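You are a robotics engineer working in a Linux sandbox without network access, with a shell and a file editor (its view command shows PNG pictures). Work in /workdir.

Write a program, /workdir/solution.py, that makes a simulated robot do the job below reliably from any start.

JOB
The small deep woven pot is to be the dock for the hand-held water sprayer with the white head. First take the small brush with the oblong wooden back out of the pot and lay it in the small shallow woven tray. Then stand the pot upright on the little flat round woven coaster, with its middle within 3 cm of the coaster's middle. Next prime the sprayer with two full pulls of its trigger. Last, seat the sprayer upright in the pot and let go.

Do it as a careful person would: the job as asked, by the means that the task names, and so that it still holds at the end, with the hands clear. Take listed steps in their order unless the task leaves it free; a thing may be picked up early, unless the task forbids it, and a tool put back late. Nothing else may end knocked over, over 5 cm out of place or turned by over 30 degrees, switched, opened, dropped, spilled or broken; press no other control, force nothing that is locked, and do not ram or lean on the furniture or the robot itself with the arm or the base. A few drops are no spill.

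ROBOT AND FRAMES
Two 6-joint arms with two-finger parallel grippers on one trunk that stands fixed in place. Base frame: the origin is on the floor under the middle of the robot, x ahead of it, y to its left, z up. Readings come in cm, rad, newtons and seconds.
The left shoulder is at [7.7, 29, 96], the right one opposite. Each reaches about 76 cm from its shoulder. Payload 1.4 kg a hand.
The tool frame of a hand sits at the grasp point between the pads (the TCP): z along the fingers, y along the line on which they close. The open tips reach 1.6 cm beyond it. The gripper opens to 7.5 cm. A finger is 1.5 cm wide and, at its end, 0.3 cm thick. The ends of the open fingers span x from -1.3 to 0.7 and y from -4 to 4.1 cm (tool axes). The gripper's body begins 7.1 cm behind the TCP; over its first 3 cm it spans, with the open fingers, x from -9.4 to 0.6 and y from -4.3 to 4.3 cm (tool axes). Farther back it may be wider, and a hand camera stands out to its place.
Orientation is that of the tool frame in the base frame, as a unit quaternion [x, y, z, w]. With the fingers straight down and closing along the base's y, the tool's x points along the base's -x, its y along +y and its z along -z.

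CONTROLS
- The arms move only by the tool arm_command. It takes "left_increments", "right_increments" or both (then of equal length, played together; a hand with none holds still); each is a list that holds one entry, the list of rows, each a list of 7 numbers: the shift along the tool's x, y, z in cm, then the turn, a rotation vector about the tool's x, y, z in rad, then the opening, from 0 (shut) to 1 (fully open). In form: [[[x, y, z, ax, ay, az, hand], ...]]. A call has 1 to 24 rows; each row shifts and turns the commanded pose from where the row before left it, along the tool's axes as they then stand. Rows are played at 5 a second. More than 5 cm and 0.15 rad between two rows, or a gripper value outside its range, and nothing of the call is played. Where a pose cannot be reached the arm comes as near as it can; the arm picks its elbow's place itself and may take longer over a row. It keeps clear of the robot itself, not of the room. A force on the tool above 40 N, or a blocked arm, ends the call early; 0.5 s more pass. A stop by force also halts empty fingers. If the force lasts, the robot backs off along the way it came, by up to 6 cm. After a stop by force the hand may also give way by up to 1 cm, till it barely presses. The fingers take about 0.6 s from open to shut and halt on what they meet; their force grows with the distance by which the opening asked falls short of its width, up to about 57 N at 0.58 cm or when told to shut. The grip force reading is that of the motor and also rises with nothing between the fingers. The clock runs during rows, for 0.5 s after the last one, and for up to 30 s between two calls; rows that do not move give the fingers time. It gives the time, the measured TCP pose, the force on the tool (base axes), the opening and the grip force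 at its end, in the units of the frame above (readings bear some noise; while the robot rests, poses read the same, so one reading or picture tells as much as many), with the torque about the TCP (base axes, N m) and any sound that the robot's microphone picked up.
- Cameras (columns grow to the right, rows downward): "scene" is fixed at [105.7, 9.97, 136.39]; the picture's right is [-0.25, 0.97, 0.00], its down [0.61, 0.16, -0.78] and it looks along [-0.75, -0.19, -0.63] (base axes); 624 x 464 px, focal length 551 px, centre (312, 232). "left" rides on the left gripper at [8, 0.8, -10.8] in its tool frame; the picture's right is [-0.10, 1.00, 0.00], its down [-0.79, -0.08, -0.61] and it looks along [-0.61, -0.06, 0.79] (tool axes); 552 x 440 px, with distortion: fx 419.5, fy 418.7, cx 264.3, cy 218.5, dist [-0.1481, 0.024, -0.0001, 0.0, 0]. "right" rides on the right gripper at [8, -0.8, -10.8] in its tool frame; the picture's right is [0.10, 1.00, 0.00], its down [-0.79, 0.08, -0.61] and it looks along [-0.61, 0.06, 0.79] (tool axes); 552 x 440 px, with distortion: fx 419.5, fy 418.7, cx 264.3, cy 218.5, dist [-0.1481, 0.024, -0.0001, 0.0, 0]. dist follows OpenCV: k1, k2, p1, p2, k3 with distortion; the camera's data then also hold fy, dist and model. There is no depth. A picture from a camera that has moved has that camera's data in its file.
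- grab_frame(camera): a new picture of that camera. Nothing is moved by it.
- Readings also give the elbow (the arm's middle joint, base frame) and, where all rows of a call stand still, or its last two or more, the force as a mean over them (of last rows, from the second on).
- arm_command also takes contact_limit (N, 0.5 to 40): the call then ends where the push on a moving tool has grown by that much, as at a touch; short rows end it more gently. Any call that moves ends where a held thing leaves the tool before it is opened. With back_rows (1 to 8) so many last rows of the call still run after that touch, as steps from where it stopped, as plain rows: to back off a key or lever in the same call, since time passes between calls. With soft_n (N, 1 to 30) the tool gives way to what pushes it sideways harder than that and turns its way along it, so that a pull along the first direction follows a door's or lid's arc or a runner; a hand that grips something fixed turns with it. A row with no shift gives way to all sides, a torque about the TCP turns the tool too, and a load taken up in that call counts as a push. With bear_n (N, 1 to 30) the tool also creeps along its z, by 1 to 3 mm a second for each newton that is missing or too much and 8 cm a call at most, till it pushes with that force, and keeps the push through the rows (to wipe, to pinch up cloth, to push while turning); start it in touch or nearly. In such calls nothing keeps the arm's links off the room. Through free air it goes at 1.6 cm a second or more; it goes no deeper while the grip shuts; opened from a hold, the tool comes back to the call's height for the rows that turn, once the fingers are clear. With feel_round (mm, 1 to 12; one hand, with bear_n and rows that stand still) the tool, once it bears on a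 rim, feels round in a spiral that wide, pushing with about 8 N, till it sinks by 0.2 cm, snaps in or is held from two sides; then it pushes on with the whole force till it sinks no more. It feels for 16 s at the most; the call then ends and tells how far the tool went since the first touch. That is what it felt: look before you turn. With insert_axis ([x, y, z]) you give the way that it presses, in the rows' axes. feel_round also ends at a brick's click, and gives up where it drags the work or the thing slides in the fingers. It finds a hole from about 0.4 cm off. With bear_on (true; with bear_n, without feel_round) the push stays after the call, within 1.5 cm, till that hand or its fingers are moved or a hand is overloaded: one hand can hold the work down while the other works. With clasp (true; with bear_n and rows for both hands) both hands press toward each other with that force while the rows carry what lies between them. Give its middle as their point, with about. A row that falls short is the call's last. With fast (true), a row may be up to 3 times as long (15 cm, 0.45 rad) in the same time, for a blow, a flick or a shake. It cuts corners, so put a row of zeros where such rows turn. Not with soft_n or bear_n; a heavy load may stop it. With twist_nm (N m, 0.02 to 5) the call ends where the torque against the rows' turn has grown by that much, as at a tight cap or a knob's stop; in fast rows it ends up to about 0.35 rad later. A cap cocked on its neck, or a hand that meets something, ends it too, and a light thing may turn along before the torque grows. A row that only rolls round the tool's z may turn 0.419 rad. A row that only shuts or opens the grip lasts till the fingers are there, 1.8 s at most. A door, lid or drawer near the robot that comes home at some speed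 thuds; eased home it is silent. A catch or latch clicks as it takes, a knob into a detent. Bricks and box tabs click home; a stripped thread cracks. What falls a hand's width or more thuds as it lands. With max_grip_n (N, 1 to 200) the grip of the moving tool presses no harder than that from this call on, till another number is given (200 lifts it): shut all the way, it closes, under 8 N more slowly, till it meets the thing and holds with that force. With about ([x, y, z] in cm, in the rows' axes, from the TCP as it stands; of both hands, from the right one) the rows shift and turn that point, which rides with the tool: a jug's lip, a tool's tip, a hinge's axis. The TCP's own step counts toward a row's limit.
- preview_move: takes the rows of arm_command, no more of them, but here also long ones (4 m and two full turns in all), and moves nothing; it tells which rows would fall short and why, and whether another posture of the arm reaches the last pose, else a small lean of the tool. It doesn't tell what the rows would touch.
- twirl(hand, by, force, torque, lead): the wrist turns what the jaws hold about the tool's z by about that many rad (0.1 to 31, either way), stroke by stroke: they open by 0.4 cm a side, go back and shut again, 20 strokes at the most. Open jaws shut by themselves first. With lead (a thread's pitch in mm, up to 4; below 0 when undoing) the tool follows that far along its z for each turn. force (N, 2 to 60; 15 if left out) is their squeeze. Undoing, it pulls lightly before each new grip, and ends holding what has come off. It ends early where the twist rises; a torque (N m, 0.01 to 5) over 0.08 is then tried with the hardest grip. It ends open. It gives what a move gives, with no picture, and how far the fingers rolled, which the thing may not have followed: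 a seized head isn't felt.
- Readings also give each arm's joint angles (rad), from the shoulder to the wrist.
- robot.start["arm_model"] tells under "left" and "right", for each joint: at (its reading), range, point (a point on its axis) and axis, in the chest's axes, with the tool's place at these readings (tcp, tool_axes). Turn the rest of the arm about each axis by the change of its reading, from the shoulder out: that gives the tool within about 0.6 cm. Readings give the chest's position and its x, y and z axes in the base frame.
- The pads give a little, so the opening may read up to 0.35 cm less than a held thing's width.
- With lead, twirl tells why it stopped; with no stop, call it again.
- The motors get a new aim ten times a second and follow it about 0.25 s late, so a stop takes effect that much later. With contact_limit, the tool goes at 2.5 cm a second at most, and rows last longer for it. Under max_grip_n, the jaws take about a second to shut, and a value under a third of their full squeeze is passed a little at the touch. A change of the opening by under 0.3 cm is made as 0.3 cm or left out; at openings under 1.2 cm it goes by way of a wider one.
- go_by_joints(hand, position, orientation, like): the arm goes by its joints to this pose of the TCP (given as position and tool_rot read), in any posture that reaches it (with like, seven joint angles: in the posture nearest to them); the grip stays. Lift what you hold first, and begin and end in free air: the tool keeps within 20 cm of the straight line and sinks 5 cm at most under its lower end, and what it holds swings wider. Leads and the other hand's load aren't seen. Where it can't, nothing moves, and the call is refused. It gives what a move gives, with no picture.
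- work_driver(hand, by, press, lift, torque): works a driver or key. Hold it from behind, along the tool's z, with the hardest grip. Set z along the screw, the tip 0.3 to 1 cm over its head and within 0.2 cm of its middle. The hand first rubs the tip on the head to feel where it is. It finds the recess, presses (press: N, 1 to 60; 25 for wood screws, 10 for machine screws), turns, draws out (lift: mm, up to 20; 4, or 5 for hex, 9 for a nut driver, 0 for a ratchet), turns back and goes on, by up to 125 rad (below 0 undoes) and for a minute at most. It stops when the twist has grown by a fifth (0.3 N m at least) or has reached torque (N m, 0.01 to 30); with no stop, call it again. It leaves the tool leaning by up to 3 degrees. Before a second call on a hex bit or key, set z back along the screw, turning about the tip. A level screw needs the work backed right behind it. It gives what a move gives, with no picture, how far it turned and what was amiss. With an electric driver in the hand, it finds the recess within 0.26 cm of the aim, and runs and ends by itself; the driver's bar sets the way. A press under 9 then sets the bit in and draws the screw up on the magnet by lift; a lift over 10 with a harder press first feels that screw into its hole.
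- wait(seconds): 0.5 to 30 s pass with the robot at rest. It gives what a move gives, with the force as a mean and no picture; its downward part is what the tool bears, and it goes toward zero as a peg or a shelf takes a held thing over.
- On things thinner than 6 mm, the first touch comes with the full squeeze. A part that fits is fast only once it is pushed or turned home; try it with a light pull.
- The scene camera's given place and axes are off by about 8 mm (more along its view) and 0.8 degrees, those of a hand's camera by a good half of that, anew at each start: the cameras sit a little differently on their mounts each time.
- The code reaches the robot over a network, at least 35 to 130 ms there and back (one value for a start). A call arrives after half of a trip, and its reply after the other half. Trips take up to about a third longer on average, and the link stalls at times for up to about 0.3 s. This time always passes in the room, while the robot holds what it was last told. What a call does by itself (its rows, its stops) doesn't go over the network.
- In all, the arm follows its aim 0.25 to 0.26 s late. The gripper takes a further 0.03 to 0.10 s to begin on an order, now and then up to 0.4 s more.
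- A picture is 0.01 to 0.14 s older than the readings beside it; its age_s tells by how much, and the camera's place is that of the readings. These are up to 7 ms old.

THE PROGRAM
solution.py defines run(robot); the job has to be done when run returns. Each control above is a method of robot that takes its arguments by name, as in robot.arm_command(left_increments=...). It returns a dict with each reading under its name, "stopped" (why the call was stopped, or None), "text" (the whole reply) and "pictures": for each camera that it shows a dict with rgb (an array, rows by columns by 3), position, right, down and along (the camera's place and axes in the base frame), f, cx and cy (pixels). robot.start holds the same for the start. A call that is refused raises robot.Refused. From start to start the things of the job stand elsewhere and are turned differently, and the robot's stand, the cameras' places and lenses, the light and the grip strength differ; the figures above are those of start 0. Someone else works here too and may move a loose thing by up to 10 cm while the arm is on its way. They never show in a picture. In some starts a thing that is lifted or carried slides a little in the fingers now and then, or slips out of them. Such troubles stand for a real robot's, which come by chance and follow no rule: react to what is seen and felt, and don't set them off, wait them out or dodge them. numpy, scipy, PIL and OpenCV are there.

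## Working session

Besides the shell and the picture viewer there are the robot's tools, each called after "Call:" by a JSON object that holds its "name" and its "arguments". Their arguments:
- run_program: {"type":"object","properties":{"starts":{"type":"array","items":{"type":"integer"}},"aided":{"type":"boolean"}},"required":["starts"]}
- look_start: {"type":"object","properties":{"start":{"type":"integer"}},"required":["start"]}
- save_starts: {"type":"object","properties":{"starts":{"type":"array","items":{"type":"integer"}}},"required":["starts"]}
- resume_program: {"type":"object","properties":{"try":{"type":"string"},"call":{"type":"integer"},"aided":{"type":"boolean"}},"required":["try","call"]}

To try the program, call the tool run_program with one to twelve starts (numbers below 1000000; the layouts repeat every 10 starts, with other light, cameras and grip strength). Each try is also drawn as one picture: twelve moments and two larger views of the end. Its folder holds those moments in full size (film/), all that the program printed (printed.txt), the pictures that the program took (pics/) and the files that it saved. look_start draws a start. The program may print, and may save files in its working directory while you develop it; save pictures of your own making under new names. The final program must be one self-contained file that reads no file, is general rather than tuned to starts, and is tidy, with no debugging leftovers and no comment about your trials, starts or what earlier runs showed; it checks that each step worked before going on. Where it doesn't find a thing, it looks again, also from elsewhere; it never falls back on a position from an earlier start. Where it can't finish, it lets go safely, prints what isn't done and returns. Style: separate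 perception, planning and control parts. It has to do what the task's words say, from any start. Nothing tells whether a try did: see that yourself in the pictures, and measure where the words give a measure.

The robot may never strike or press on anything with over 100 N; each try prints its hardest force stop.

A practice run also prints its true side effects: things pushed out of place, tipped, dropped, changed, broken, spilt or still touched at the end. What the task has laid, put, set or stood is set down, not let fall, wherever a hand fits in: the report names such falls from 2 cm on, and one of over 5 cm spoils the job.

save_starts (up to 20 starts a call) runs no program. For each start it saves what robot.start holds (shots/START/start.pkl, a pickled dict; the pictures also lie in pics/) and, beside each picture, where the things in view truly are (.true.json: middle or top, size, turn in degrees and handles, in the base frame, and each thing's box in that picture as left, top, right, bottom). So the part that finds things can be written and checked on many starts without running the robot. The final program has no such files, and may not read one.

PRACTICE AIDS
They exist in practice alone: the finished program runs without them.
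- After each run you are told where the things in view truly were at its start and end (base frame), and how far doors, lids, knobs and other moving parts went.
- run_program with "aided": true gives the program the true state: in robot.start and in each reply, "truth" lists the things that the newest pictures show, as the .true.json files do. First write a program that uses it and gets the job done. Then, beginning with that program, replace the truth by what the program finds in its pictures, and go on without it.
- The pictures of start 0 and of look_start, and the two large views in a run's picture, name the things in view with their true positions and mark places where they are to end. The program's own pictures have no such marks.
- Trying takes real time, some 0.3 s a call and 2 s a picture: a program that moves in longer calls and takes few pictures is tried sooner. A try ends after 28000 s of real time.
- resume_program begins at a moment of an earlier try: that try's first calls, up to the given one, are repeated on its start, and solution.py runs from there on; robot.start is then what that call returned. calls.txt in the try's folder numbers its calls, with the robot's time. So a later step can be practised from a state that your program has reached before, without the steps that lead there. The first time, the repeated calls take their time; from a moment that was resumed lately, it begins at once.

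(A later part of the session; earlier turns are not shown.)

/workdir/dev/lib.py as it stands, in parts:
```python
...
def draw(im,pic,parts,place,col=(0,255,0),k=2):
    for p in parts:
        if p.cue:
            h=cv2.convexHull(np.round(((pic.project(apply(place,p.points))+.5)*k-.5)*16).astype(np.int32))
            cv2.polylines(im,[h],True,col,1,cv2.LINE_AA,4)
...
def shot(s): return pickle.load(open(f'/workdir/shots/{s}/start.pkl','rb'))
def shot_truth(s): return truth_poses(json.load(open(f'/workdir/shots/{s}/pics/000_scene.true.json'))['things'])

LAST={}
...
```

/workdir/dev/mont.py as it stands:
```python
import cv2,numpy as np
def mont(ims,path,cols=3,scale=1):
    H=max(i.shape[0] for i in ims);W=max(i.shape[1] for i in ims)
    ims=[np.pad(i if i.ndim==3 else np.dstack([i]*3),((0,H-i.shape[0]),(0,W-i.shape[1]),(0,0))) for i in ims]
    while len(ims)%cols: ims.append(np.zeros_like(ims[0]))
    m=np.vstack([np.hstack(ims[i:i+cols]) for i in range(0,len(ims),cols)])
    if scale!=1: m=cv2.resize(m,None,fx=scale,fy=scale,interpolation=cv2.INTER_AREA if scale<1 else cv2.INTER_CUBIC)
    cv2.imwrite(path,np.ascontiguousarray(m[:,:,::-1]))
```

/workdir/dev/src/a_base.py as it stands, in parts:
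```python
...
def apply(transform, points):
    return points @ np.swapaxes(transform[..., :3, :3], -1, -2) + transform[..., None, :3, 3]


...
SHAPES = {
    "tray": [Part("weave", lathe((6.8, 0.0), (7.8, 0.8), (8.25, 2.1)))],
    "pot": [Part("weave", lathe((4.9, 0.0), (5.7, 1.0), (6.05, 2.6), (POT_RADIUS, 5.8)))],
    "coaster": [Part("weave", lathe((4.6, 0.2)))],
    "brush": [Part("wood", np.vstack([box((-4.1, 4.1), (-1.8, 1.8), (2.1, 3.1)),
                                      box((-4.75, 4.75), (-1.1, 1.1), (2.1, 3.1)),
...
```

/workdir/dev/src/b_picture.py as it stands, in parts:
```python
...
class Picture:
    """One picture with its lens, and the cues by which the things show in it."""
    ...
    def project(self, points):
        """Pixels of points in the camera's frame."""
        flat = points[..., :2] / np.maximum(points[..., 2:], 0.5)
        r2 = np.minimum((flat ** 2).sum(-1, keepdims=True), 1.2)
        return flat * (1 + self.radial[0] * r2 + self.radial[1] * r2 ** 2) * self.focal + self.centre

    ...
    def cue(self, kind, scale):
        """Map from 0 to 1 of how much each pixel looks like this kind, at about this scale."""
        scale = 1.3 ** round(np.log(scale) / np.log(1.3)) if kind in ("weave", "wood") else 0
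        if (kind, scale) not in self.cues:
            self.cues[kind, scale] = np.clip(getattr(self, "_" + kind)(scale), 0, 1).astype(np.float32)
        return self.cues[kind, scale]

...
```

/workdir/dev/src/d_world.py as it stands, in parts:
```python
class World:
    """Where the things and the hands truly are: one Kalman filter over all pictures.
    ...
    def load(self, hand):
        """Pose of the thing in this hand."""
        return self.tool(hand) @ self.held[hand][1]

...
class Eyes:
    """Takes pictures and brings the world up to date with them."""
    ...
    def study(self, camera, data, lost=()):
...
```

Call:
{"name": "run_program", "arguments": {"starts": [0,1,2,3,4,5,6,7,8,9], "aided": true}}

```text
start 0: the program ran to its end; ended at 181 s after 122 calls; force stops 0; side effects: none; picture: runs/007_start0/film.png
truly, at the start (base frame, cm): small bristle brush middle [39.2, -4.0, 74.1], turned -90.0 degrees; small woven tray middle [37.7, -23.3, 73.1], turned -164.0 degrees; woven pot middle [39.2, -4.0, 75.0], turned -90.0 degrees; woven coaster middle [63.7, -3.6, 72.2], turned 13.0 degrees; trigger of the sprayer middle [52.2, 15.9, 89.1], turned to -0.0 degrees (shut 0.0, open 20.0); water sprayer middle [52.2, 12.0, 79.8], turned -90.0 degrees; woven pot top [39.2, -4.0, 72.3], turned -90.0 degrees; spray head of the water sprayer middle [52.2, 13.7, 83.1], turned -90.0 degrees
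truly, at the end (base frame, cm): small bristle brush middle [37.1, -24.0, 74.1], turned -121.0 degrees; small woven tray middle [37.7, -23.3, 73.1], turned -164.0 degrees; woven pot middle [64.9, -2.7, 75.3], turned -114.0 degrees; woven coaster middle [63.7, -3.6, 72.2], turned 13.0 degrees; trigger of the sprayer middle [66.3, -0.9, 89.9], turned to -0.0 degrees (shut 0.0, open 20.0); water sprayer middle [65.3, -4.7, 80.6], turned -105.0 degrees; woven pot top [64.9, -2.7, 72.7], turned -114.0 degrees; lid middle [46.0, -54.0, 83.9], turned -90.0 degrees; peeled vine middle [30.6, 52.6, 72.1]; whole vine middle [45.1, 46.3, 72.4]; wood varnish tin middle [46.0, -54.0, 77.8], turned -90.0 degrees; whole vine middle [46.2, 47.0, 72.4]; whole vine middle [46.1, 55.9, 72.4]; paint brush middle [58.2, -42.0, 72.8], turned 85.0 degrees; whole vine middle [36.3, 61.3, 72.4]
truly, parts that move: trigger of the sprayer turns from 0 (shut) to 20 (open) degrees: -0 at the start, -0 to 20 on the way, -0 at the end
The job is done.

start 1: the program ran to its end; ended at 234 s after 166 calls; force stops 0; side effects: none; picture: runs/007_start1/film.png
truly, at the start (base frame, cm): small bristle brush middle [38.1, 1.0, 74.1], turned -90.0 degrees; small woven tray middle [38.0, -25.3, 73.1], turned -1.0 degrees; woven pot middle [38.1, 1.0, 75.0], turned -90.0 degrees; woven coaster middle [61.7, 1.9, 72.2], turned -115.0 degrees; trigger of the sprayer middle [51.1, 20.9, 89.1], turned to -0.0 degrees (shut 0.0, open 20.0); water sprayer middle [51.1, 17.0, 79.8], turned -90.0 degrees; woven pot top [38.1, 1.0, 72.3], turned -90.0 degrees; spray head of the water sprayer middle [51.1, 18.7, 83.1], turned -90.0 degrees; lid middle [46.0, -49.0, 83.9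], turned -90.0 degrees
truly, at the end (base frame, cm): small bristle brush middle [38.2, -25.8, 74.1], turned -141.0 degrees; small woven tray middle [38.0, -25.3, 73.1], turned 0.0 degrees; woven pot middle [63.3, 1.8, 75.3], turned -87.0 degrees; woven coaster middle [61.7, 1.9, 72.2], turned -115.0 degrees; trigger of the sprayer middle [63.5, 4.4, 89.9], turned to -0.0 degrees (shut 0.0, open 20.0); water sprayer middle [64.1, 0.5, 80.6], turned -82.0 degrees; lid middle [46.0, -49.0, 83.9], turned -90.0 degrees; wood varnish tin middle [46.0, -49.0, 77.8], turned -90.0 degrees; whole vine middle [45.1, 51.3, 72.4]; peeled vine middle [30.6, 57.5, 72.1]; whole vine middle [46.2, 52.0, 72.4]; paint brush middle [57.1, -37.0, 72.8], turned 85.0 degrees; whole vine middle [46.2, 60.9, 72.4]; whole vine middle [36.3, 66.3, 72.4]
truly, parts that move: trigger of the sprayer turns from 0 (shut) to 20 (open) degrees: -0 at the start, -0 to 20 on the way, -0 at the end
Trying to lay the brush in the tray: the right arm was stopped: stopped in row 4 (right hand): the held thing left the tool; the commanded pose is now the measured one
The job is done.

start 2: the program ran to its end; ended at 205 s after 138 calls; force stops 0; side effects: none; picture: runs/007_start2/film.png
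truly, at the start (base frame, cm): small bristle brush middle [47.0, -11.8, 74.1], turned -90.0 degrees; small woven tray middle [45.0, -32.4, 73.1], turned 90.0 degrees; woven pot middle [47.0, -11.8, 75.0], turned -90.0 degrees; woven coaster middle [67.9, -13.2, 72.2], turned -130.0 degrees; trigger of the sprayer middle [60.0, 8.1, 89.1], turned to -0.0 degrees (shut 0.0, open 20.0); water sprayer middle [60.0, 4.2, 79.8], turned -90.0 degrees; woven pot top [47.0, -11.8, 72.3], turned -90.0 degrees; spray head of the water sprayer middle [60.0, 5.9, 83.1], turned -90.0 degrees; lid middle [46.0, -49.0, 83.9], turned -90.0 degrees; wood varnish tin middle [46.0, -49.0, 77.8], turned -90.0 degrees
truly, at the end (base frame, cm): small bristle brush middle [45.3, -31.6, 74.1], turned -141.0 degrees; small woven tray middle [45.0, -32.4, 73.1], turned 90.0 degrees; woven pot middle [68.9, -13.1, 75.3], turned -97.0 degrees; woven coaster middle [67.9, -13.2, 72.2], turned -130.0 degrees; trigger of the sprayer middle [70.7, -8.5, 89.9], turned to -0.0 degrees (shut 0.0, open 20.0); water sprayer middle [69.8, -12.4, 80.6], turned -103.0 degrees; woven pot top [68.9, -13.1, 72.7], turned -97.0 degrees; lid middle [46.0, -49.0, 83.9], turned -90.0 degrees; wood varnish tin middle [46.0, -49.0, 77.8], turned -90.0 degrees; whole vine middle [45.1, 51.3, 72.4]; peeled vine middle [30.6, 57.5, 72.1]; whole vine middle [46.2, 52.0, 72.4]; whole vine middle [46.2, 60.9, 72.4]; whole vine middle [36.3, 66.3, 72.4]
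truly, parts that move: trigger of the sprayer turns from 0 (shut) to 20 (open) degrees: -0 at the start, -0 to 20 on the way, -0 at the end; kitchen scale tare button slides from 0 (shut) to 2 (open) mm: -0 at the start, -0 to -0 on the way, -0 at the end
Trying to seat the sprayer in the pot: the fingers do not hold the sprayer
The job is done.

start 3: the program ran to its end; ended at 279 s after 189 calls; force stops 0; side effects: sprayer tipped; picture: runs/007_start3/film.png
truly, at the start (base frame, cm): small bristle brush middle [48.0, -9.0, 74.1], turned -90.0 degrees; small woven tray middle [50.3, -29.3, 73.1], turned -66.0 degrees; woven pot middle [48.0, -9.0, 75.0], turned -90.0 degrees; woven coaster middle [69.9, -5.9, 72.2], turned -134.0 degrees; trigger of the sprayer middle [61.0, 10.9, 89.1], turned to -0.0 degrees (shut 0.0, open 20.0); water sprayer middle [61.0, 7.0, 79.8], turned -90.0 degrees; woven pot top [48.0, -9.0, 72.3], turned -90.0 degrees; spray head of the water sprayer middle [61.0, 8.7, 83.1], turned -90.0 degrees
truly, at the end (base frame, cm): small bristle brush middle [50.5, -27.9, 74.1], turned -141.0 degrees; small woven tray middle [50.3, -29.3, 73.1], turned -66.0 degrees; woven pot middle [80.3, -5.3, 75.0], turned -122.0 degrees; woven coaster middle [69.9, -5.9, 72.2], turned -134.0 degrees; trigger of the sprayer middle [71.8, 2.9, 74.9], turned to -0.0 degrees (shut 0.0, open 20.0); water sprayer middle [69.6, -6.9, 75.6], turned -35.0 degrees; woven pot top [80.3, -5.3, 72.3], turned -122.0 degrees; peeled vine middle [35.6, 47.5, 72.1]; whole vine middle [50.1, 41.3, 72.4]; whole vine middle [51.2, 42.0, 72.4]; whole vine middle [41.3, 56.3, 72.4]; lid middle [51.0, -59.0, 83.9], turned -90.0 degrees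; whole vine middle [51.2, 50.9, 72.4]; wood varnish tin middle [51.0, -59.0, 77.8], turned -90.0 degrees; long whole vine middle [35.3, 67.5, 72.2]; whole vine middle [45.0, 66.3, 72.7]
truly, parts that move: trigger of the sprayer turns from 0 (shut) to 20 (open) degrees: -0 at the start, -0 to 20 on the way, -0 at the end
Trying to seat the sprayer in the pot: the fingers do not hold the sprayer
Trying to seat the sprayer in the pot: the fingers do not hold the sprayer
Trying to seat the sprayer in the pot: the fingers do not hold the sprayer
Trying to seat the sprayer in the pot: the fingers do not hold the sprayer
Trying to seat the sprayer in the pot: can't find the sprayer
Not done: seat the sprayer in the pot

start 4: the program ran to its end; ended at 176 s after 120 calls; force stops 0; side effects: none; picture: runs/007_start4/film.png
truly, at the start (base frame, cm): small bristle brush middle [47.0, -10.2, 74.1], turned -90.0 degrees; small woven tray middle [39.5, -27.1, 73.1], turned 92.0 degrees; woven pot middle [47.0, -10.2, 75.0], turned -90.0 degrees; woven coaster middle [71.1, -15.9, 72.2], turned 167.0 degrees; trigger of the sprayer middle [60.0, 9.7, 89.1], turned to -0.0 degrees (shut 0.0, open 20.0); water sprayer middle [60.0, 5.8, 79.8], turned -90.0 degrees; woven pot top [47.0, -10.2, 72.3], turned -90.0 degrees; spray head of the water sprayer middle [60.0, 7.5, 83.1], turned -90.0 degrees; lid middle [46.0, -49.0, 83.9], turned -90.0 degrees; wood varnish tin middle [46.0, -49.0, 77.8], turned -90.0 degrees
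truly, at the end (base frame, cm): small bristle brush middle [39.5, -27.7, 74.1], turned -140.0 degrees; small woven tray middle [39.5, -27.1, 73.1], turned 93.0 degrees; woven pot middle [71.6, -15.1, 75.3], turned -100.0 degrees; woven coaster middle [71.1, -15.9, 72.2], turned 167.0 degrees; trigger of the sprayer middle [72.9, -12.4, 89.9], turned to -0.0 degrees (shut 0.0, open 20.0); water sprayer middle [72.3, -16.2, 80.6], turned -100.0 degrees; lid middle [46.0, -49.0, 83.9], turned -90.0 degrees; wood varnish tin middle [46.0, -49.0, 77.8], turned -90.0 degrees; whole vine middle [45.1, 51.3, 72.4]; peeled vine middle [30.6, 57.5, 72.1]; whole vine middle [46.2, 52.0, 72.4]; whole vine middle [46.2, 60.9, 72.4]; whole vine middle [36.3, 66.3, 72.4]; paint brush middle [66.0, -48.2, 72.8], turned 85.0 degrees
truly, parts that move: trigger of the sprayer turns from 0 (shut) to 20 (open) degrees: -0 at the start, -0 to 20 on the way, -0 at the end
The job is done.

start 5: the program ran to its end; ended at 43 s after 35 calls; force stops 0; side effects: none; picture: runs/007_start5/film.png
truly, at the start (base frame, cm): small bristle brush middle [47.0, 16.5, 74.1], turned -90.0 degrees; small woven tray middle [43.3, -13.7, 73.1], turned -148.0 degrees; woven pot middle [47.0, 16.5, 75.0], turned -90.0 degrees; woven coaster middle [68.6, 13.4, 72.2], turned -164.0 degrees; trigger of the sprayer middle [60.0, 36.4, 89.1], turned to -0.0 degrees (shut 0.0, open 20.0); water sprayer middle [60.0, 32.5, 79.8], turned -90.0 degrees; woven pot top [47.0, 16.5, 72.3], turned -90.0 degrees; lid middle [46.0, -49.0, 83.9], turned -90.0 degrees; wood varnish tin middle [46.0, -49.0, 77.8], turned -90.0 degrees; spray head of the water sprayer middle [60.0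, 34.2, 83.1], turned -90.0 degrees; paint brush middle [66.0, -21.5, 72.8], turned 85.0 degrees; whole vine middle [45.1, 51.3, 72.4]; whole vine middle [46.2, 52.0, 72.4]
truly, at the end (base frame, cm): small bristle brush middle [47.0, 16.5, 74.1], turned -90.0 degrees; small woven tray middle [43.3, -13.7, 73.1], turned -148.0 degrees; woven pot middle [47.0, 16.5, 75.0], turned -90.0 degrees; woven coaster middle [68.6, 13.4, 72.2], turned -164.0 degrees; trigger of the sprayer middle [60.0, 36.4, 89.1], turned to -0.0 degrees (shut 0.0, open 20.0); water sprayer middle [60.0, 32.5, 79.8], turned -90.0 degrees; woven pot top [47.0, 16.5, 72.3], turned -90.0 degrees; lid middle [46.0, -49.0, 83.9], turned -90.0 degrees; wood varnish tin middle [46.0, -49.0, 77.8], turned -90.0 degrees; spray head of the water sprayer middle [60.0, 34.2, 83.1], turned -90.0 degrees; whole vine middle [45.1, 51.3, 72.4]; whole vine middle [46.2, 52.0, 72.4]; whole vine middle [46.1, 60.9, 72.4]; whole vine middle [36.3, 66.3, 72.4]
truly, parts that move: trigger of the sprayer turns from 0 (shut) to 20 (open) degrees: -0 at the start, -0 to -0 on the way, -0 at the end
Trying to lay the brush in the tray: the brush has been moved
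Trying to lay the brush in the tray: no hand can take the brush to the tray
Trying to lay the brush in the tray: no hand can take the brush to the tray
Trying to lay the brush in the tray: no hand can take the brush to the tray
Trying to lay the brush in the tray: no hand can take the brush to the tray
Not done: lay the brush in the tray; stand the pot on the coaster; prime the sprayer; seat the sprayer in the pot

start 6: the program ran to its end; ended at 193 s after 122 calls; force stops 0; side effects: none; picture: runs/007_start6/film.png
truly, at the start (base frame, cm): small bristle brush middle [54.6, -9.0, 74.1], turned -90.0 degrees; small woven tray middle [59.3, -30.2, 73.1], turned -170.0 degrees; woven pot middle [54.6, -9.0, 75.0], turned -90.0 degrees; woven coaster middle [74.1, -5.2, 72.2], turned -151.0 degrees; trigger of the sprayer middle [67.6, 10.9, 89.1], turned to -0.0 degrees (shut 0.0, open 20.0); water sprayer middle [67.6, 7.0, 79.8], turned -90.0 degrees; woven pot top [54.6, -9.0, 72.3], turned -90.0 degrees; spray head of the water sprayer middle [67.6, 8.7, 83.1], turned -90.0 degrees
truly, at the end (base frame, cm): small bristle brush middle [59.2, -29.6, 74.1], turned -142.0 degrees; small woven tray middle [59.3, -30.2, 73.1], turned -170.0 degrees; woven pot middle [73.9, -4.6, 75.3], turned -60.0 degrees; woven coaster middle [74.1, -5.2, 72.2], turned -150.0 degrees; trigger of the sprayer middle [75.9, 0.0, 89.9], turned to -0.0 degrees (shut 0.0, open 20.0); water sprayer middle [74.4, -3.6, 80.6], turned -113.0 degrees; peeled vine middle [30.6, 47.5, 72.1]; whole vine middle [45.1, 41.3, 72.4]; whole vine middle [46.2, 42.0, 72.4]; lid middle [46.0, -59.0, 83.9], turned -90.0 degrees; whole vine middle [36.3, 56.3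, 72.4]; whole vine middle [46.2, 50.9, 72.4]; wood varnish tin middle [46.0, -59.0, 77.8], turned -90.0 degrees; long whole vine middle [30.3, 67.5, 72.2]; whole vine middle [40.0, 66.3, 72.7]
truly, parts that move: trigger of the sprayer turns from 0 (shut) to 20 (open) degrees: -0 at the start, -0 to 20 on the way, -0 at the end
The job is done.

start 7: the program ran to its end; ended at 225 s after 174 calls; force stops 0; side effects: none; picture: runs/007_start7/film.png
truly, at the start (base frame, cm): small bristle brush middle [52.0, -3.9, 74.1], turned -90.0 degrees; small woven tray middle [44.3, -23.5, 73.1], turned 112.0 degrees; woven pot middle [52.0, -3.9, 75.0], turned -90.0 degrees; woven coaster middle [72.4, 0.2, 72.2], turned -28.0 degrees; trigger of the sprayer middle [65.0, 16.0, 89.1], turned to -0.0 degrees (shut 0.0, open 20.0); water sprayer middle [65.0, 12.1, 79.8], turned -90.0 degrees; woven pot top [52.0, -3.9, 72.3], turned -90.0 degrees; spray head of the water sprayer middle [65.0, 13.8, 83.1], turned -90.0 degrees
truly, at the end (base frame, cm): small bristle brush middle [52.0, -3.9, 74.1], turned -90.0 degrees; small woven tray middle [44.3, -23.5, 73.1], turned 112.0 degrees; woven pot middle [52.0, -3.9, 75.0], turned -90.0 degrees; woven coaster middle [72.4, 0.2, 72.2], turned -28.0 degrees; trigger of the sprayer middle [65.0, 16.0, 89.1], turned to -0.0 degrees (shut 0.0, open 20.0); water sprayer middle [65.0, 12.1, 79.8], turned -90.0 degrees; woven pot top [52.0, -3.9, 72.3], turned -90.0 degrees; peeled vine middle [35.6, 47.5, 72.1]; whole vine middle [50.1, 41.3, 72.4]; whole vine middle [51.2, 42.0, 72.4]; lid middle [51.0, -59.0, 83.9], turned -90.0 degrees; whole vine middle [41.3, 56.3, 72.4]; whole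 vine middle [51.2, 50.9, 72.4]; wood varnish tin middle [51.0, -59.0, 77.8], turned -90.0 degrees; long whole vine middle [35.3, 67.5, 72.2]; spray head of the water sprayer middle [65.0, 13.8, 83.1], turned -90.0 degrees
truly, parts that move: trigger of the sprayer turns from 0 (shut) to 20 (open) degrees: -0 at the start, -0 to -0 on the way, -0 at the end
Trying to lay the brush in the tray: the brush has been moved
Trying to lay the brush in the tray: the fingers do not hold the brush
Trying to lay the brush in the tray: the fingers do not hold the brush
Trying to lay the brush in the tray: the fingers do not hold the brush
Trying to lay the brush in the tray: the fingers do not hold the brush
Not done: lay the brush in the tray; stand the pot on the coaster; prime the sprayer; seat the sprayer in the pot

start 8: the program ran to its end; ended at 419 s after 295 calls; force stops 0; side effects: sprayer tipped; picture: runs/007_start8/film.png
truly, at the start (base frame, cm): small bristle brush middle [47.0, 1.9, 74.1], turned -90.0 degrees; small woven tray middle [43.6, -22.7, 73.1], turned -8.0 degrees; woven pot middle [47.0, 1.9, 75.0], turned -90.0 degrees; woven coaster middle [66.3, 2.2, 72.2], turned -152.0 degrees; trigger of the sprayer middle [60.0, 21.8, 89.1], turned to -0.0 degrees (shut 0.0, open 20.0); water sprayer middle [60.0, 17.9, 79.8], turned -90.0 degrees; woven pot top [47.0, 1.9, 72.3], turned -90.0 degrees; spray head of the water sprayer middle [60.0, 19.6, 83.1], turned -90.0 degrees
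truly, at the end (base frame, cm): small bristle brush middle [43.4, -22.4, 74.1], turned -127.0 degrees; small woven tray middle [43.6, -22.7, 73.1], turned -8.0 degrees; woven pot middle [66.2, 1.2, 75.3], turned -102.0 degrees; woven coaster middle [66.3, 2.2, 72.2], turned -152.0 degrees; trigger of the sprayer middle [73.6, 34.7, 78.6], turned to -0.0 degrees (shut 0.0, open 20.0); water sprayer middle [70.4, 25.7, 75.2], turned -31.0 degrees; lid middle [46.0, -54.0, 83.9], turned -90.0 degrees; peeled vine middle [30.6, 52.5, 72.1]; whole vine middle [45.1, 46.3, 72.4]; whole vine middle [46.2, 47.0, 72.4]; wood varnish tin middle [46.0, -54.0, 77.8], turned -90.0 degrees; whole vine middle [46.2, 55.9, 72.4]; whole vine middle [36.3, 61.3, 72.4]; paint brush middle [66.0, -36.1, 72.8], turned 85.0 degrees; whole vine middle [40.0, 71.3, 72.7]; long whole vine middle [30.3, 72.5, 72.2]
truly, parts that move: trigger of the sprayer turns from 0 (shut) to 20 (open) degrees: -0 at the start, -0 to 20 on the way, -0 at the end
Trying to lay the brush in the tray: the right arm was stopped: stopped in row 5 (right hand): the held thing left the tool; the commanded pose is now the measured one
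Trying to lay the brush in the tray: the brush has been moved
Trying to lay the brush in the tray: the brush has been moved
Trying to seat the sprayer in the pot: the fingers do not hold the sprayer
Trying to seat the sprayer in the pot: the fingers do not hold the sprayer
Trying to seat the sprayer in the pot: can't find the sprayer
Trying to seat the sprayer in the pot: can't find the sprayer
Trying to seat the sprayer in the pot: can't find the sprayer
Not done: seat the sprayer in the pot

start 9: the program ran to its end; ended at 238 s after 162 calls; force stops 0; side effects: none; picture: runs/007_start9/film.png
truly, at the start (base frame, cm): small bristle brush middle [47.0, -0.6, 74.1], turned -90.0 degrees; small woven tray middle [46.9, -31.9, 73.1], turned -36.0 degrees; woven pot middle [47.0, -0.6, 75.0], turned -90.0 degrees; woven coaster middle [64.7, -1.4, 72.2], turned 11.0 degrees; trigger of the sprayer middle [60.0, 19.3, 89.1], turned to -0.0 degrees (shut 0.0, open 20.0); water sprayer middle [60.0, 15.4, 79.8], turned -90.0 degrees; woven pot top [47.0, -0.6, 72.3], turned -90.0 degrees; spray head of the water sprayer middle [60.0, 17.1, 83.1], turned -90.0 degrees; whole vine middle [45.1, 41.3, 72.4]; whole vine middle [46.2, 42.0, 72.4]; peeled vine middle [30.6, 47.6, 72.1]
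truly, at the end (base frame, cm): small bristle brush middle [46.7, -31.8, 74.1], turned -141.0 degrees; small woven tray middle [46.9, -31.9, 73.1], turned -36.0 degrees; woven pot middle [65.9, -0.6, 75.3], turned -97.0 degrees; woven coaster middle [64.7, -1.4, 72.2], turned 11.0 degrees; trigger of the sprayer middle [66.5, 3.5, 89.9], turned to -0.0 degrees (shut 0.0, open 20.0); water sprayer middle [65.9, -0.4, 80.6], turned -98.0 degrees; peeled vine middle [30.6, 47.6, 72.1]; whole vine middle [45.1, 41.3, 72.4]; whole vine middle [46.2, 42.0, 72.4]; lid middle [46.0, -59.0, 83.9], turned -90.0 degrees; whole vine middle [36.3, 56.3, 72.4]; whole vine middle [46.1, 50.9, 72.4]; wood varnish tin middle [46.0, -59.0, 77.8], turned -90.0 degrees; long whole vine middle [30.3, 67.5, 72.2]; whole vine middle [40.0, 66.3, 72.7]; paint brush middle [66.0, -38.6, 72.8], turned 85.0 degrees
truly, parts that move: trigger of the sprayer turns from 0 (shut) to 20 (open) degrees: -0 at the start, -0 to 20 on the way, -0 at the end
Trying to prime the sprayer: the trigger was not pulled all the way
Trying to prime the sprayer: the trigger was not pulled all the way
The job is done.
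```

```bash
cd /workdir/dev; python rp.py 007_start5 -v -r 0,14 -p 0,6,7,8 | cut -c1-230; cp ../view/a.png ../view/b.png;  python rp.py 007_start7 -v -r 0,22 -p 0,6,7,9,13,20 | grep -v ' t[0-9]* [lr] '| cut -c1-230
```

```text
  0   scene spr 0.54/0.96 e-0.5,0.8,3 | tra 0.97/0.97 e0.2,0.3 | pot 0.70/0.81 e0.8,0.9 | coa 1.00/1.00 e0.8,0.7 | bru 0.53/0.70 e0.4,0.5,2 
  0   left tra 0.35/1.00 e1.3,-0.1 | pot 0.87/0.96 e0.0,0.2 | coa 1.00/1.00 e0.7,0.3 | bru 0.70/0.86 e0.4,0.3,3 [-0.1  0.1  0.3 -0.7 -1.9  2.2]
  0   right tra 0.53/0.97 e0.2,-0.3 [-0.3  0.1  0.2  1.   0.8  2.2]
  1   scene spr 0.53/0.95 e-0.3,0.1,2 | tra 0.98/0.98 e0.2,-0.2 | pot 0.65/0.76 e0.2,0.2 | coa 1.00/1.00 e0.2,0.0 | bru 0.57/0.76 e-0.1,0.1,2 
  2 t6 r watch/go/<genexpr> n18 at[ 29.3 -34.1  95.5] miss[ 0.3 -0.  -0.1] 0.5d o7.50 g0 F[ 3. -1.  2.]  
  3 t8 r watch/go/<genexpr> n3 at[ 29.7 -35.   97. ] miss[-0.2 -0.1  0. ] 0.1d o7.50 g0 F[ 5. -2.  3.]  
  4 t12 l reach/go/<genexpr> n18 at[43.3 20.  89. ] miss[-0.1 -0.1  0.4] 0.4d o7.50 g0 F[-6.  1. -0.]  
  5 t14 l reach/go/<genexpr> n6 at[46.8 18.7 84. ] miss[0.  0.  0.1] 0.2d o7.50 g0 F[-2. -1.  1.]  
  6 t15 l bring/pick/reach/set_opening n2 at[46.8 18.7 84. ] miss[ 0.  0. -0.] 0.1d o5.99 g0 F[-1.  1.  2.]  
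  7   left tra 0.80/1.00 e0.1,-0.4 | pot 0.63/0.95 e-0.1,0.0 | bru 0.63/1.00 e-0.2,-0.0,1 [ 0.1  0.1 -0.1 -0.9  0.9  3.2]
  8   scene spr 0.55/0.99 e-0.5,-0.1,2 | tra 1.00/1.00 e0.0,-0.5 | pot 0.60/0.90 e-0.0,0.0 | coa 1.00/1.00 e-0.0,-0.1 | bru 0.42/0.69 e-0.2,-0.1,1 
  9 t18 l pick/reach/settle n3 at[47.  17.7 80.2] miss[ 0.3  0.1 -0.1] 0.5d o5.99 g0 F[0. 1. 2.]  
 10   left tra 0.70/0.98 e-0.0,-0.5 | pot 0.45/0.73 e-0.1,-0.0 | bru XX 0.37/0.44 [ 0.2  0.2 -0.1 -1.1  1.1  3.1]
 11   scene spr 0.55/0.98 e-0.6,-0.1,2 | tra 1.00/1.00 e-0.1,-0.5 | pot 0.57/0.97 e-0.1,-0.0 | coa 1.00/1.00 e-0.1,-0.2 
 12   right tra 0.60/0.84 e0.5,-0.3 | pot 0.55/0.63 e0.2,0.1 | coa 0.65/0.65 e0.4,0.2 [-0.1 -0.   0.2 -3.5 -0.2  6.9]
 13   scene spr 0.55/0.99 e-0.4,0.1,3 | tra 0.98/0.98 e0.7,-0.3 | pot 0.57/0.97 e0.2,0.1 | coa 1.00/1.00 e0.4,0.2 
 14   right tra 0.72/1.00 e0.6,-0.3 | pot 0.60/0.72 e0.2,0.1 | coa 0.68/0.68 e0.4,0.2 | bru 0.70/0.70 e28.6,33.8,-18 JUMP44.2 [-0.1 -0.1  0.1 -3.9 -0.2  7.3]
  0   scene spr 0.56/0.97 e0.6,0.2,-0 | tra 1.00/1.00 e0.3,-0.1 | pot 0.97/0.97 e0.9,-0.1 | coa 1.00/1.00 e0.8,0.0 | bru 0.58/0.71 e0.5,0.0,3 
  0   left tra 0.52/1.00 e0.8,-0.9 | pot 0.42/0.89 e0.6,-0.4 | coa 1.00/1.00 e1.0,-0.4 [ 0.   0.1 -0.1  1.1 -3.  -0.4]
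  0   right tra 0.83/1.00 e0.3,-0.3 | pot 0.83/0.98 e0.0,-0.3 | coa 1.00/1.00 e0.5,-0.4 | bru 0.53/0.73 e0.4,-0.2,1 [-0.2 -0.1  0.2  2.7 -0.2 -1.6]
  1   scene spr 0.56/0.97 e0.3,-0.1,-1 | tra 1.00/1.00 e0.2,-0.3 | pot 0.97/0.97 e0.2,-0.1 | coa 1.00/1.00 e0.5,-0.3 | bru 0.50/0.68 e0.3,-0.1,1 
  7   right pot 0.63/1.00 e0.1,0.4 | bru 0.48/0.67 e0.1,0.5,0 [ 0.4  0.1  0.2  1.2  0.5 -1.5]
  8   scene spr 0.56/0.96 e0.1,0.4,-1 | tra 0.68/1.00 e0.0,0.3 | pot 0.73/0.96 e0.1,0.4 | coa 1.00/1.00 e0.3,0.3 | bru 0.48/0.81 e0.1,0.5,-1 
 10   right pot 0.55/0.87 e-0.0,0.4 | bru 0.55/1.00 e-0.0,0.6,-1 [ 0.5 -0.1  0.2  0.8  0.6 -1. ]
 13   right pot 0.48/0.76 e-0.1,0.4 | bru XX 0.33/0.49 [ 0.5 -0.1  0.3  0.7  0.5 -0.9]
 14   scene spr 0.56/0.96 e-0.0,0.5,-0 | tra 0.87/0.98 e-0.1,0.3 | pot 0.57/0.94 e-0.0,0.4 | coa 1.00/1.00 e0.2,0.4 
 15   left spr XX 0.16/0.95 | tra 0.55/0.92 e-0.2,0.2 | pot 0.50/0.67 e-0.1,0.4 [ 0.4  0.2  0.  -1.4 -0.8 -0. ]
 16   scene spr 0.56/0.96 e-0.1,0.4,-0 | tra 0.87/0.98 e-0.2,0.2 | pot 0.57/0.94 e-0.0,0.4 | coa 1.00/1.00 e0.1,0.3 
 17   left tra 0.55/0.92 e-0.2,0.2 | pot 0.48/0.63 e-0.0,0.4 | bru 0.35/0.66 e-27.2,23.5,-0 JUMP35.5 [ 0.5  0.2  0.1 -1.6 -0.9  0.1]
 18   scene spr 0.56/0.96 e-0.2,0.4,-0 | tra 0.87/0.98 e-0.2,0.2 | pot 0.57/0.94 e-0.0,0.4 | coa 1.00/1.00 e0.1,0.3 | bru XX 0.00/0.00 
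Trying to lay the brush in the tray: the brush has been moved
 20   scene spr 0.55/0.96 e-0.2,0.5,-0 | tra 0.72/1.00 e-0.2,0.2 | pot 0.72/0.96 e0.0,0.4 | coa 1.00/1.00 e0.1,0.4 | bru XX 0.00/0.00 
```

View /workdir/view/b.png

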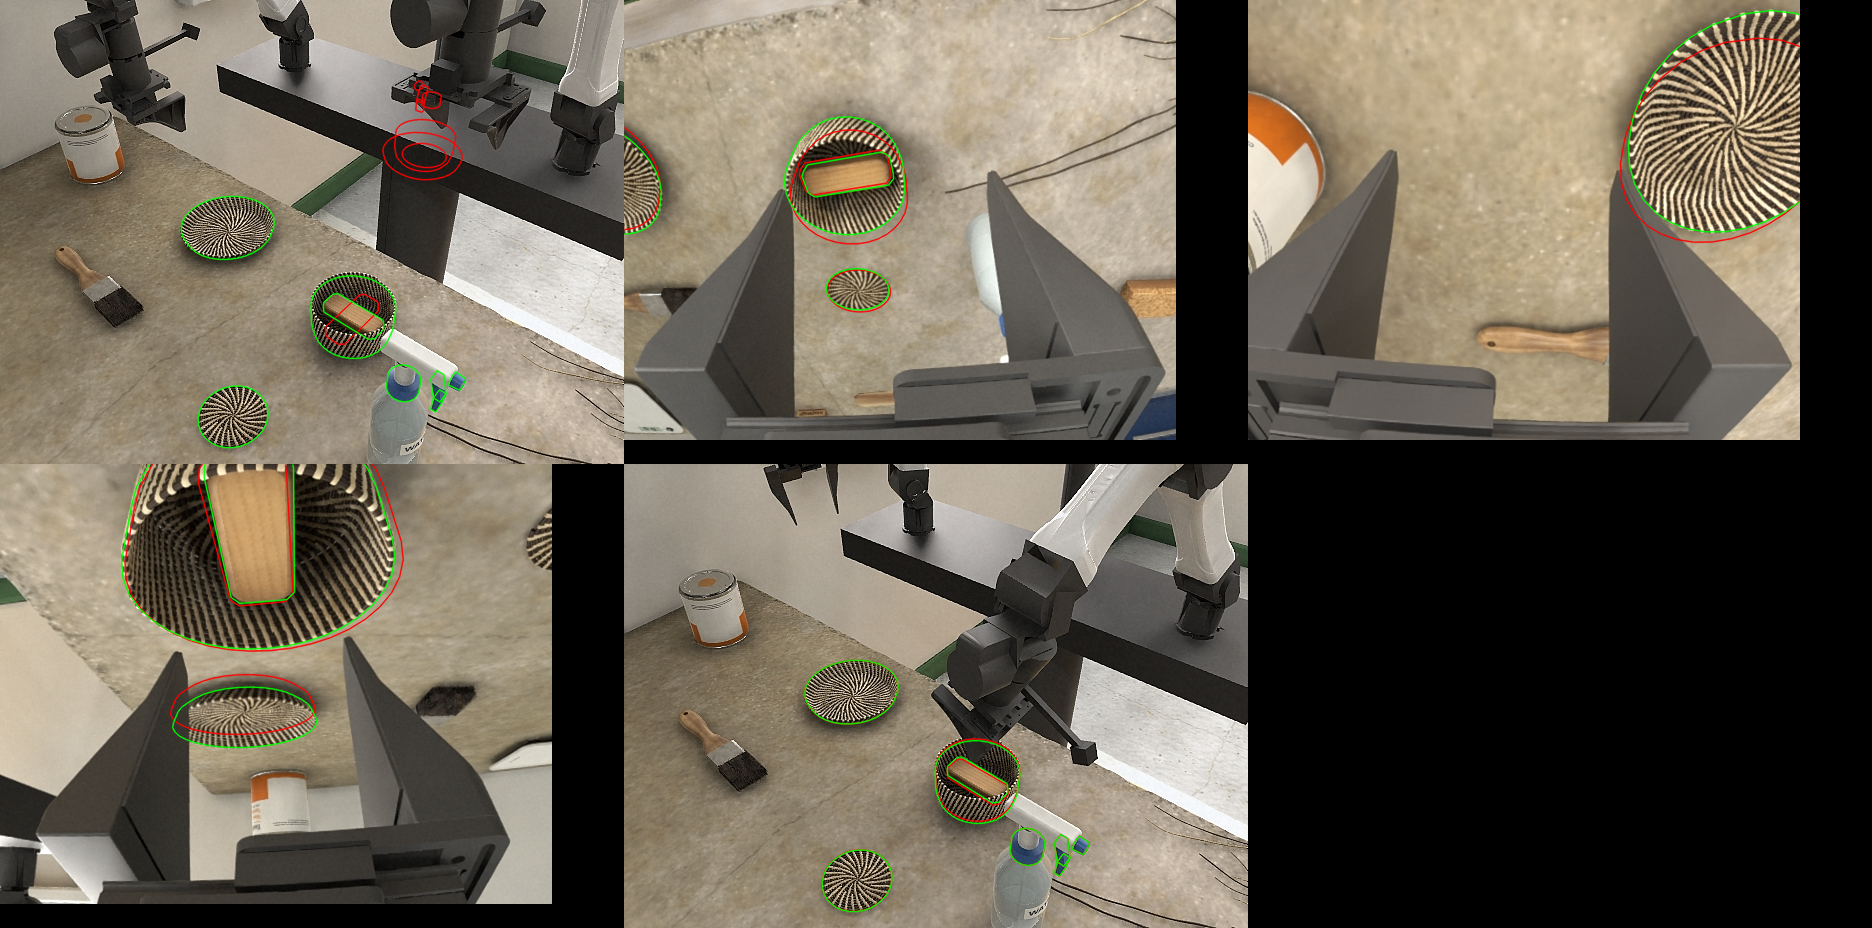

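```bash
cd /workdir/dev; cat >> lib.py <<'E'
def logpic(run,i,cam=None):
    L=pickle.load(open(glob.glob(f'/workdir/runs/{run}*')[0]+'/log.pkl','rb')); P=L[i][2]['pictures']; p=P[cam or list(P)[0]]
    return Picture({**p,'rgb':cv2.imdecode(p['rgb'],1)})
E
cat > t3.py <<'E'
from lib import *
ims=[]
for r,i,sc in (('007_start5',10,23),('007_start7',13,27),('007_start7',7,20)):
    p=logpic(r,i)
    for im in (p.rgb,p.cue('wood',sc)*255): ims.append(cv2.resize(im.astype(np.uint8)[:330,70:470],(400,330)))
for s,n in [(0,'brush'),(19,'brush'),(48,'brush')]:
    d=shot(s); T=shot_truth(s); pic=Picture(d['pictures']['scene']); tc=np.linalg.inv(pic.given_pose)
    w=World(d); Eyes(None,w).study('scene',d['pictures']['scene'],SHAPES.keys()-{'brush'}); si=LAST['sighting']; pl=LAST['place']
    c=pic.project(apply(pl,si.middle))[0]
    for im in (pic.rgb,np.dstack([si.cue*200,si.cue*200,si.cue*200+55*(1-si.seen)])):
        im=cv2.resize(im.astype(np.uint8),None,fx=5,fy=5,interpolation=cv2.INTER_NEAREST); draw(im,pic,SHAPES[n],pl,k=5)
        ims.append(cv2.getRectSubPix(im,(400,330),(c[0]*5.,c[1]*5.)))
mont(ims,'../view/a.png',4)
E
python t3.py
```

```text
(no output)
```

View /workdir/view/a.png

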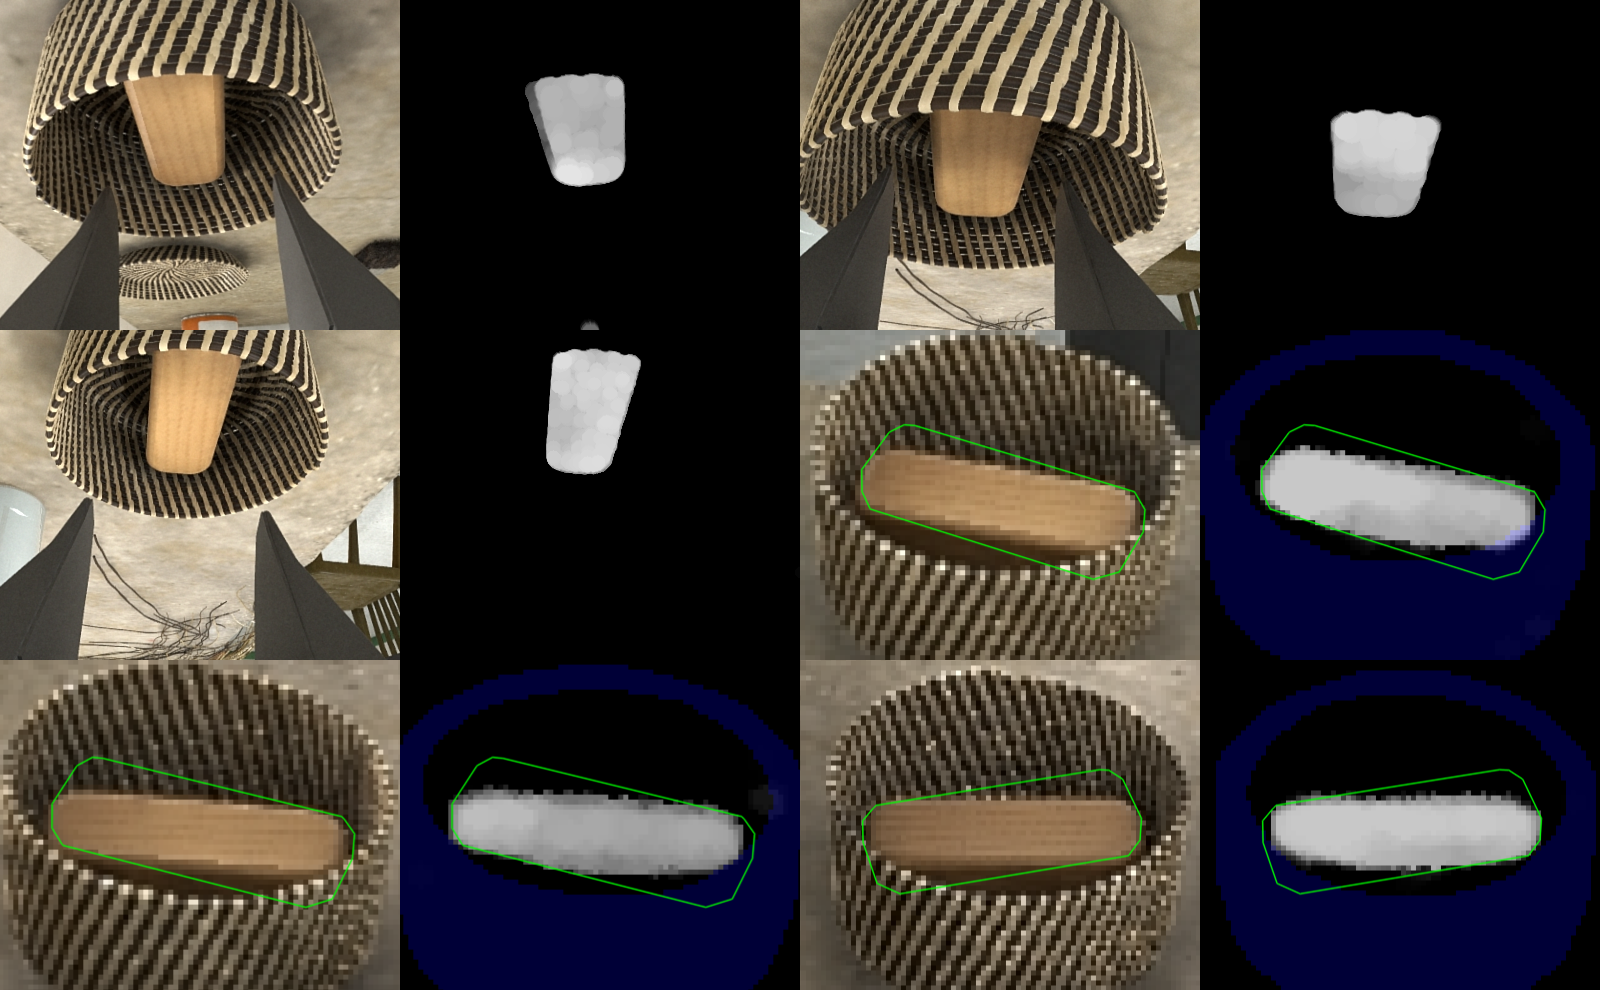

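```bash
cd /workdir/dev; python rp.py 007_start3 -v -r 70,112 -p 101,103,105 | grep -v scene| cut -c1-150; cp ../view/a.png ../view/b.png; python rp.py 007_start9 -v -r 60,130 | grep -E 'prime/set|Trying|  left|  right'| cut -c1-150
```

```text
 71 t96 r prime/reach/settle n3 at[53.8  8.8 89.4] miss[-0.1  0.  -0. ] 0.6d o7.52 g0 F[-5. -5.  3.]  
 72   right spr 0.50/0.77 e-0.8,1.0,1 [ 2.4  0.6  0.6 -0.8  5.8 -0.8]
 73 t98 r prime/reach/settle n2 at[56.1  8.7 89.4] miss[ 0.1 -0.1 -0.3] 0.6d o7.52 g0 F[-7. -6.  4.]  
 74   right spr 0.47/0.84 e-0.8,1.0,1 [ 2.6  0.6  0.6 -0.5  5.3 -0.9]
 75 t101 r prime/reach/settle n1 at[56.2  8.9 89.5] miss[ 0.1  0.2 -0.4] 0.2d o7.52 g0 F[ 1.  2. -2.]  
 76 t102 r prime/reach/settle n1 at[56.1  8.7 89. ] miss[-0.  -0.1 -0.8] 0.8d o7.52 g0 F[-0.  0. -2.]  
 77 t102 r prime/reach/settle n1 at[56.2  8.8 89.9] miss[0. 0. 0.] 0.2d o7.52 g0 F[ 2.  3. -4.]  
 78 t104 r prime/reach/settle n4 at[59.2  8.9 91. ] miss[-0.1  0.1  1.1] 0.7d o7.52 g0 F[-8. -7.  4.]  
 79 t105 r prime/reach/settle n2 at[59.5  8.8 89.8] miss[ 0.1 -0.1  0.2] 0.4d o7.52 g0 F[-6. -5.  5.]  
 80 t106 r prime/set_opening n4 at[59.5  8.7 89.8] miss[ 0.1 -0.1 -0. ] 0.7d o5.24 g51 F[-3. -3.  3.]  
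 81 t109 r prime/set_opening n8 at[59.5  8.8 89.8] miss[0.  0.1 0. ] 0.6d o7.52 g0 F[-4. -4.  3.]  
 82 t110 r prime/set_opening n4 at[59.6  8.6 89.8] miss[ 0.1 -0.2 -0. ] 0.9d o5.24 g51 F[-3. -2.  2.]  
 83 t113 r prime/set_opening n8 at[59.6  8.8 89.8] miss[-0.   0.2  0.1] 0.8d o7.52 g0 F[-2. -2.  1.]  
 84 t115 r prime/leave n7 at[50.6  8.6 88.1] miss[ 0.2 -0.2 -1.4] 1.3d o7.52 g0 F[ 6.  7. -5.]  
 86 t120 r reach/go/<genexpr> n18 at[49.5  0.6 94.7] miss[-0.1  0.2  0.6] 0.8d o7.52 g0 F[ 1.  2. -2.]  
 87 t124 r reach/go/<genexpr> n18 at[55.7 -1.3 89.9] miss[-0.3 -0.6  0.8] 0.9d o7.52 g0 F[-5. -3.  3.]  
 88 t125 r bring/pick/reach/set_opening n2 at[55.7 -1.3 89.8] miss[-0.  -0.  -0.1] 0.2d o4.88 g0 F[-4. -2.  3.]  
 89 t126 r pick/reach/settle n2 at[56.  -0.3 88.7] miss[0.1 0.2 0.2] 0.3d o4.88 g0 F[-4. -3.  3.]  
 90   right spr XX 0.03/0.17 [ 1.3  0.4  0.4 -0.3  4.7  1. ]
 92 t130 r pick/reach/settle n3 at[57.8  2.8 88.4] miss[ 0.1  0.1 -0. ] 0.2d o4.88 g0 F[-7. -3.  3.]  
 93   right spr XX 0.11/0.84 [ 1.3  0.4  0.4 -0.4  4.6  1.1]
 95 t134 r pick/reach/settle n2 at[58.7  4.7 88.5] miss[-0.  -0.   0.1] 0.4d o4.88 g0 F[-8. -4.  4.]  
 96   right spr XX 0.08/0.80 [ 1.2  0.4  0.4 -0.4  4.6  1.1]
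 98 t138 r pick/reach/settle n5 at[60.2  7.6 89. ] miss[-0.1 -0.   0.5] 0.8d o4.88 g0 F[-5. -2.  3.]  
 99 t139 r bring/pick/set_opening n2 at[60.4  7.6 88.9] miss[ 0.2  0.1 -0. ] 0.3d o0.00 g39 F[-2. -2.  2.]  
Trying to seat the sprayer in the pot: the fingers do not hold the sprayer
100 t141 r let_go/release/set_opening n4 at[60.4  7.6 88.8] miss[-0.   0.  -0.1] 0.3d o4.88 g1 F[-1. -2.  3.]  
101 t143 r let_go/release/leave n7 at[56.  -0.1 87. ] miss[-0.2  0.2 -1.7] 2.2d o4.88 g0 F[ 4.  1. -3.]  
103 t145 r reach/go/<genexpr> n1 at[55.9  0.1 88.2] miss[-0.4  0.2 -0.2] 0.8d o4.88 g0 F[-4. -0.  1.]  
104 t146 r bring/pick/reach/set_opening n2 at[55.9  0.  88.2] miss[ 0.  -0.   0.1] 0.1d o4.88 g0 F[-1. -0. -2.]  
105   right spr XX 0.18/0.80 [ 1.1  0.4  0.4 -0.4  4.5  1.3]
107 t150 r pick/reach/settle n3 at[58.1  2.7 89.9] miss[ 0.3 -0.3  1.6] 1.9d o4.88 g0 F[-5. -2.  3.]  
108 t150 r pick/reach/settle n2 at[58.   3.  88.2] miss[ 0.2 -0.1 -0.1] 0.3d o4.88 g0 F[-3. -2.  2.]  
109   right spr XX 0.12/0.76 [ 1.1  0.4  0.3 -0.4  4.5  1.3]
111 t154 r pick/reach/settle n2 at[59.   5.  88.6] miss[ 0.2 -0.1  0.3] 0.2d o4.88 g0 F[-6. -3.  2.]  
112   right spr XX 0.08/0.73 [ 1.1  0.4  0.3 -0.4  4.5  1.3]
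 66   right pot 0.63/0.88 e0.4,0.6 [ 0.5 -0.1  0.3  0.7  1.9  0.4]
 75   left spr 0.54/0.81 e0.3,0.5,0 [ 0.3  0.3 -0.7 -0.5  0.9 -1.7]
 78   left spr 0.40/0.72 e0.1,0.4,1 [ 0.1  0.4 -0.4  0.3  0.6 -1.5]
 80   left spr 0.40/0.79 e0.1,0.4,1 [ 0.2  0.3 -0.4  1.1  0.1 -1.5]
 86 t120 l prime/set_opening n4 at[60.6 16.9 87.5] miss[ 0.  -0.1 -0. ] 0.3d o6.10 g53 F[-3.  0.  2.]  
 87 t122 l prime/set_opening n8 at[60.6 17.  87.5] miss[0.1 0.1 0. ] 0.1d o7.50 g0 F[-3.  1.  2.]  
Trying to prime the sprayer: the trigger was not pulled all the way
 92   left spr 0.57/0.86 e1.0,-0.2,2 [ 0.5  0.3 -0.3  0.9  0.2 -0.9]
 96   left spr 0.45/0.87 e0.3,0.3,3 [ 0.2  0.4 -0.4  0.9 -0.2 -1.1]
 98   left spr 0.37/0.72 e0.3,0.3,3 [ 0.3  0.3 -0.3  0.9 -0.6 -1.1]
101 t138 l prime/set_opening n4 at[60.8 17.  87.4] miss[ 0.1 -0.   0. ] 0.7d o5.28 g52 F[-2. -0. -1.]  
102 t140 l prime/set_opening n8 at[60.9 17.4 87.5] miss[0.1 0.4 0.1] 1.3d o7.48 g0 F[-2.  0.  1.]  
103 t142 l prime/set_opening n4 at[60.9 17.3 87.5] miss[-0.  -0.1 -0. ] 0.4d o6.28 g53 F[-2.  0.  0.]  
104 t144 l prime/set_opening n8 at[61.  17.5 87.5] miss[0.1 0.2 0. ] 0.6d o7.48 g0 F[-2.  1.  1.]  
Trying to prime the sprayer: the trigger was not pulled all the way
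110   left spr 0.53/0.80 e0.3,0.3,2 [ 0.3  0.5 -0.5  0.2 -0.2 -1.4]
113   left spr 0.42/0.78 e0.2,0.4,2 [ 0.1  0.4 -0.4  0.5 -0.5 -1.7]
115   left spr 0.37/0.72 e0.2,0.4,3 [ 0.2  0.4 -0.4  0.8 -0.8 -1.4]
119 t165 l prime/set_opening n4 at[60.  18.7 87.5] miss[ 0.  -0.1 -0.1] 0.6d o5.30 g53 F[-2.  1.  1.]  
120 t168 l prime/set_opening n8 at[60.  19.2 87.6] miss[0.  0.5 0.1] 1.4d o7.50 g0 F[-3.  1.  1.]  
129   right spr XX 0.12/0.60 [ 0.2 -0.2  0.1  0.7  0.9  0.8]
```

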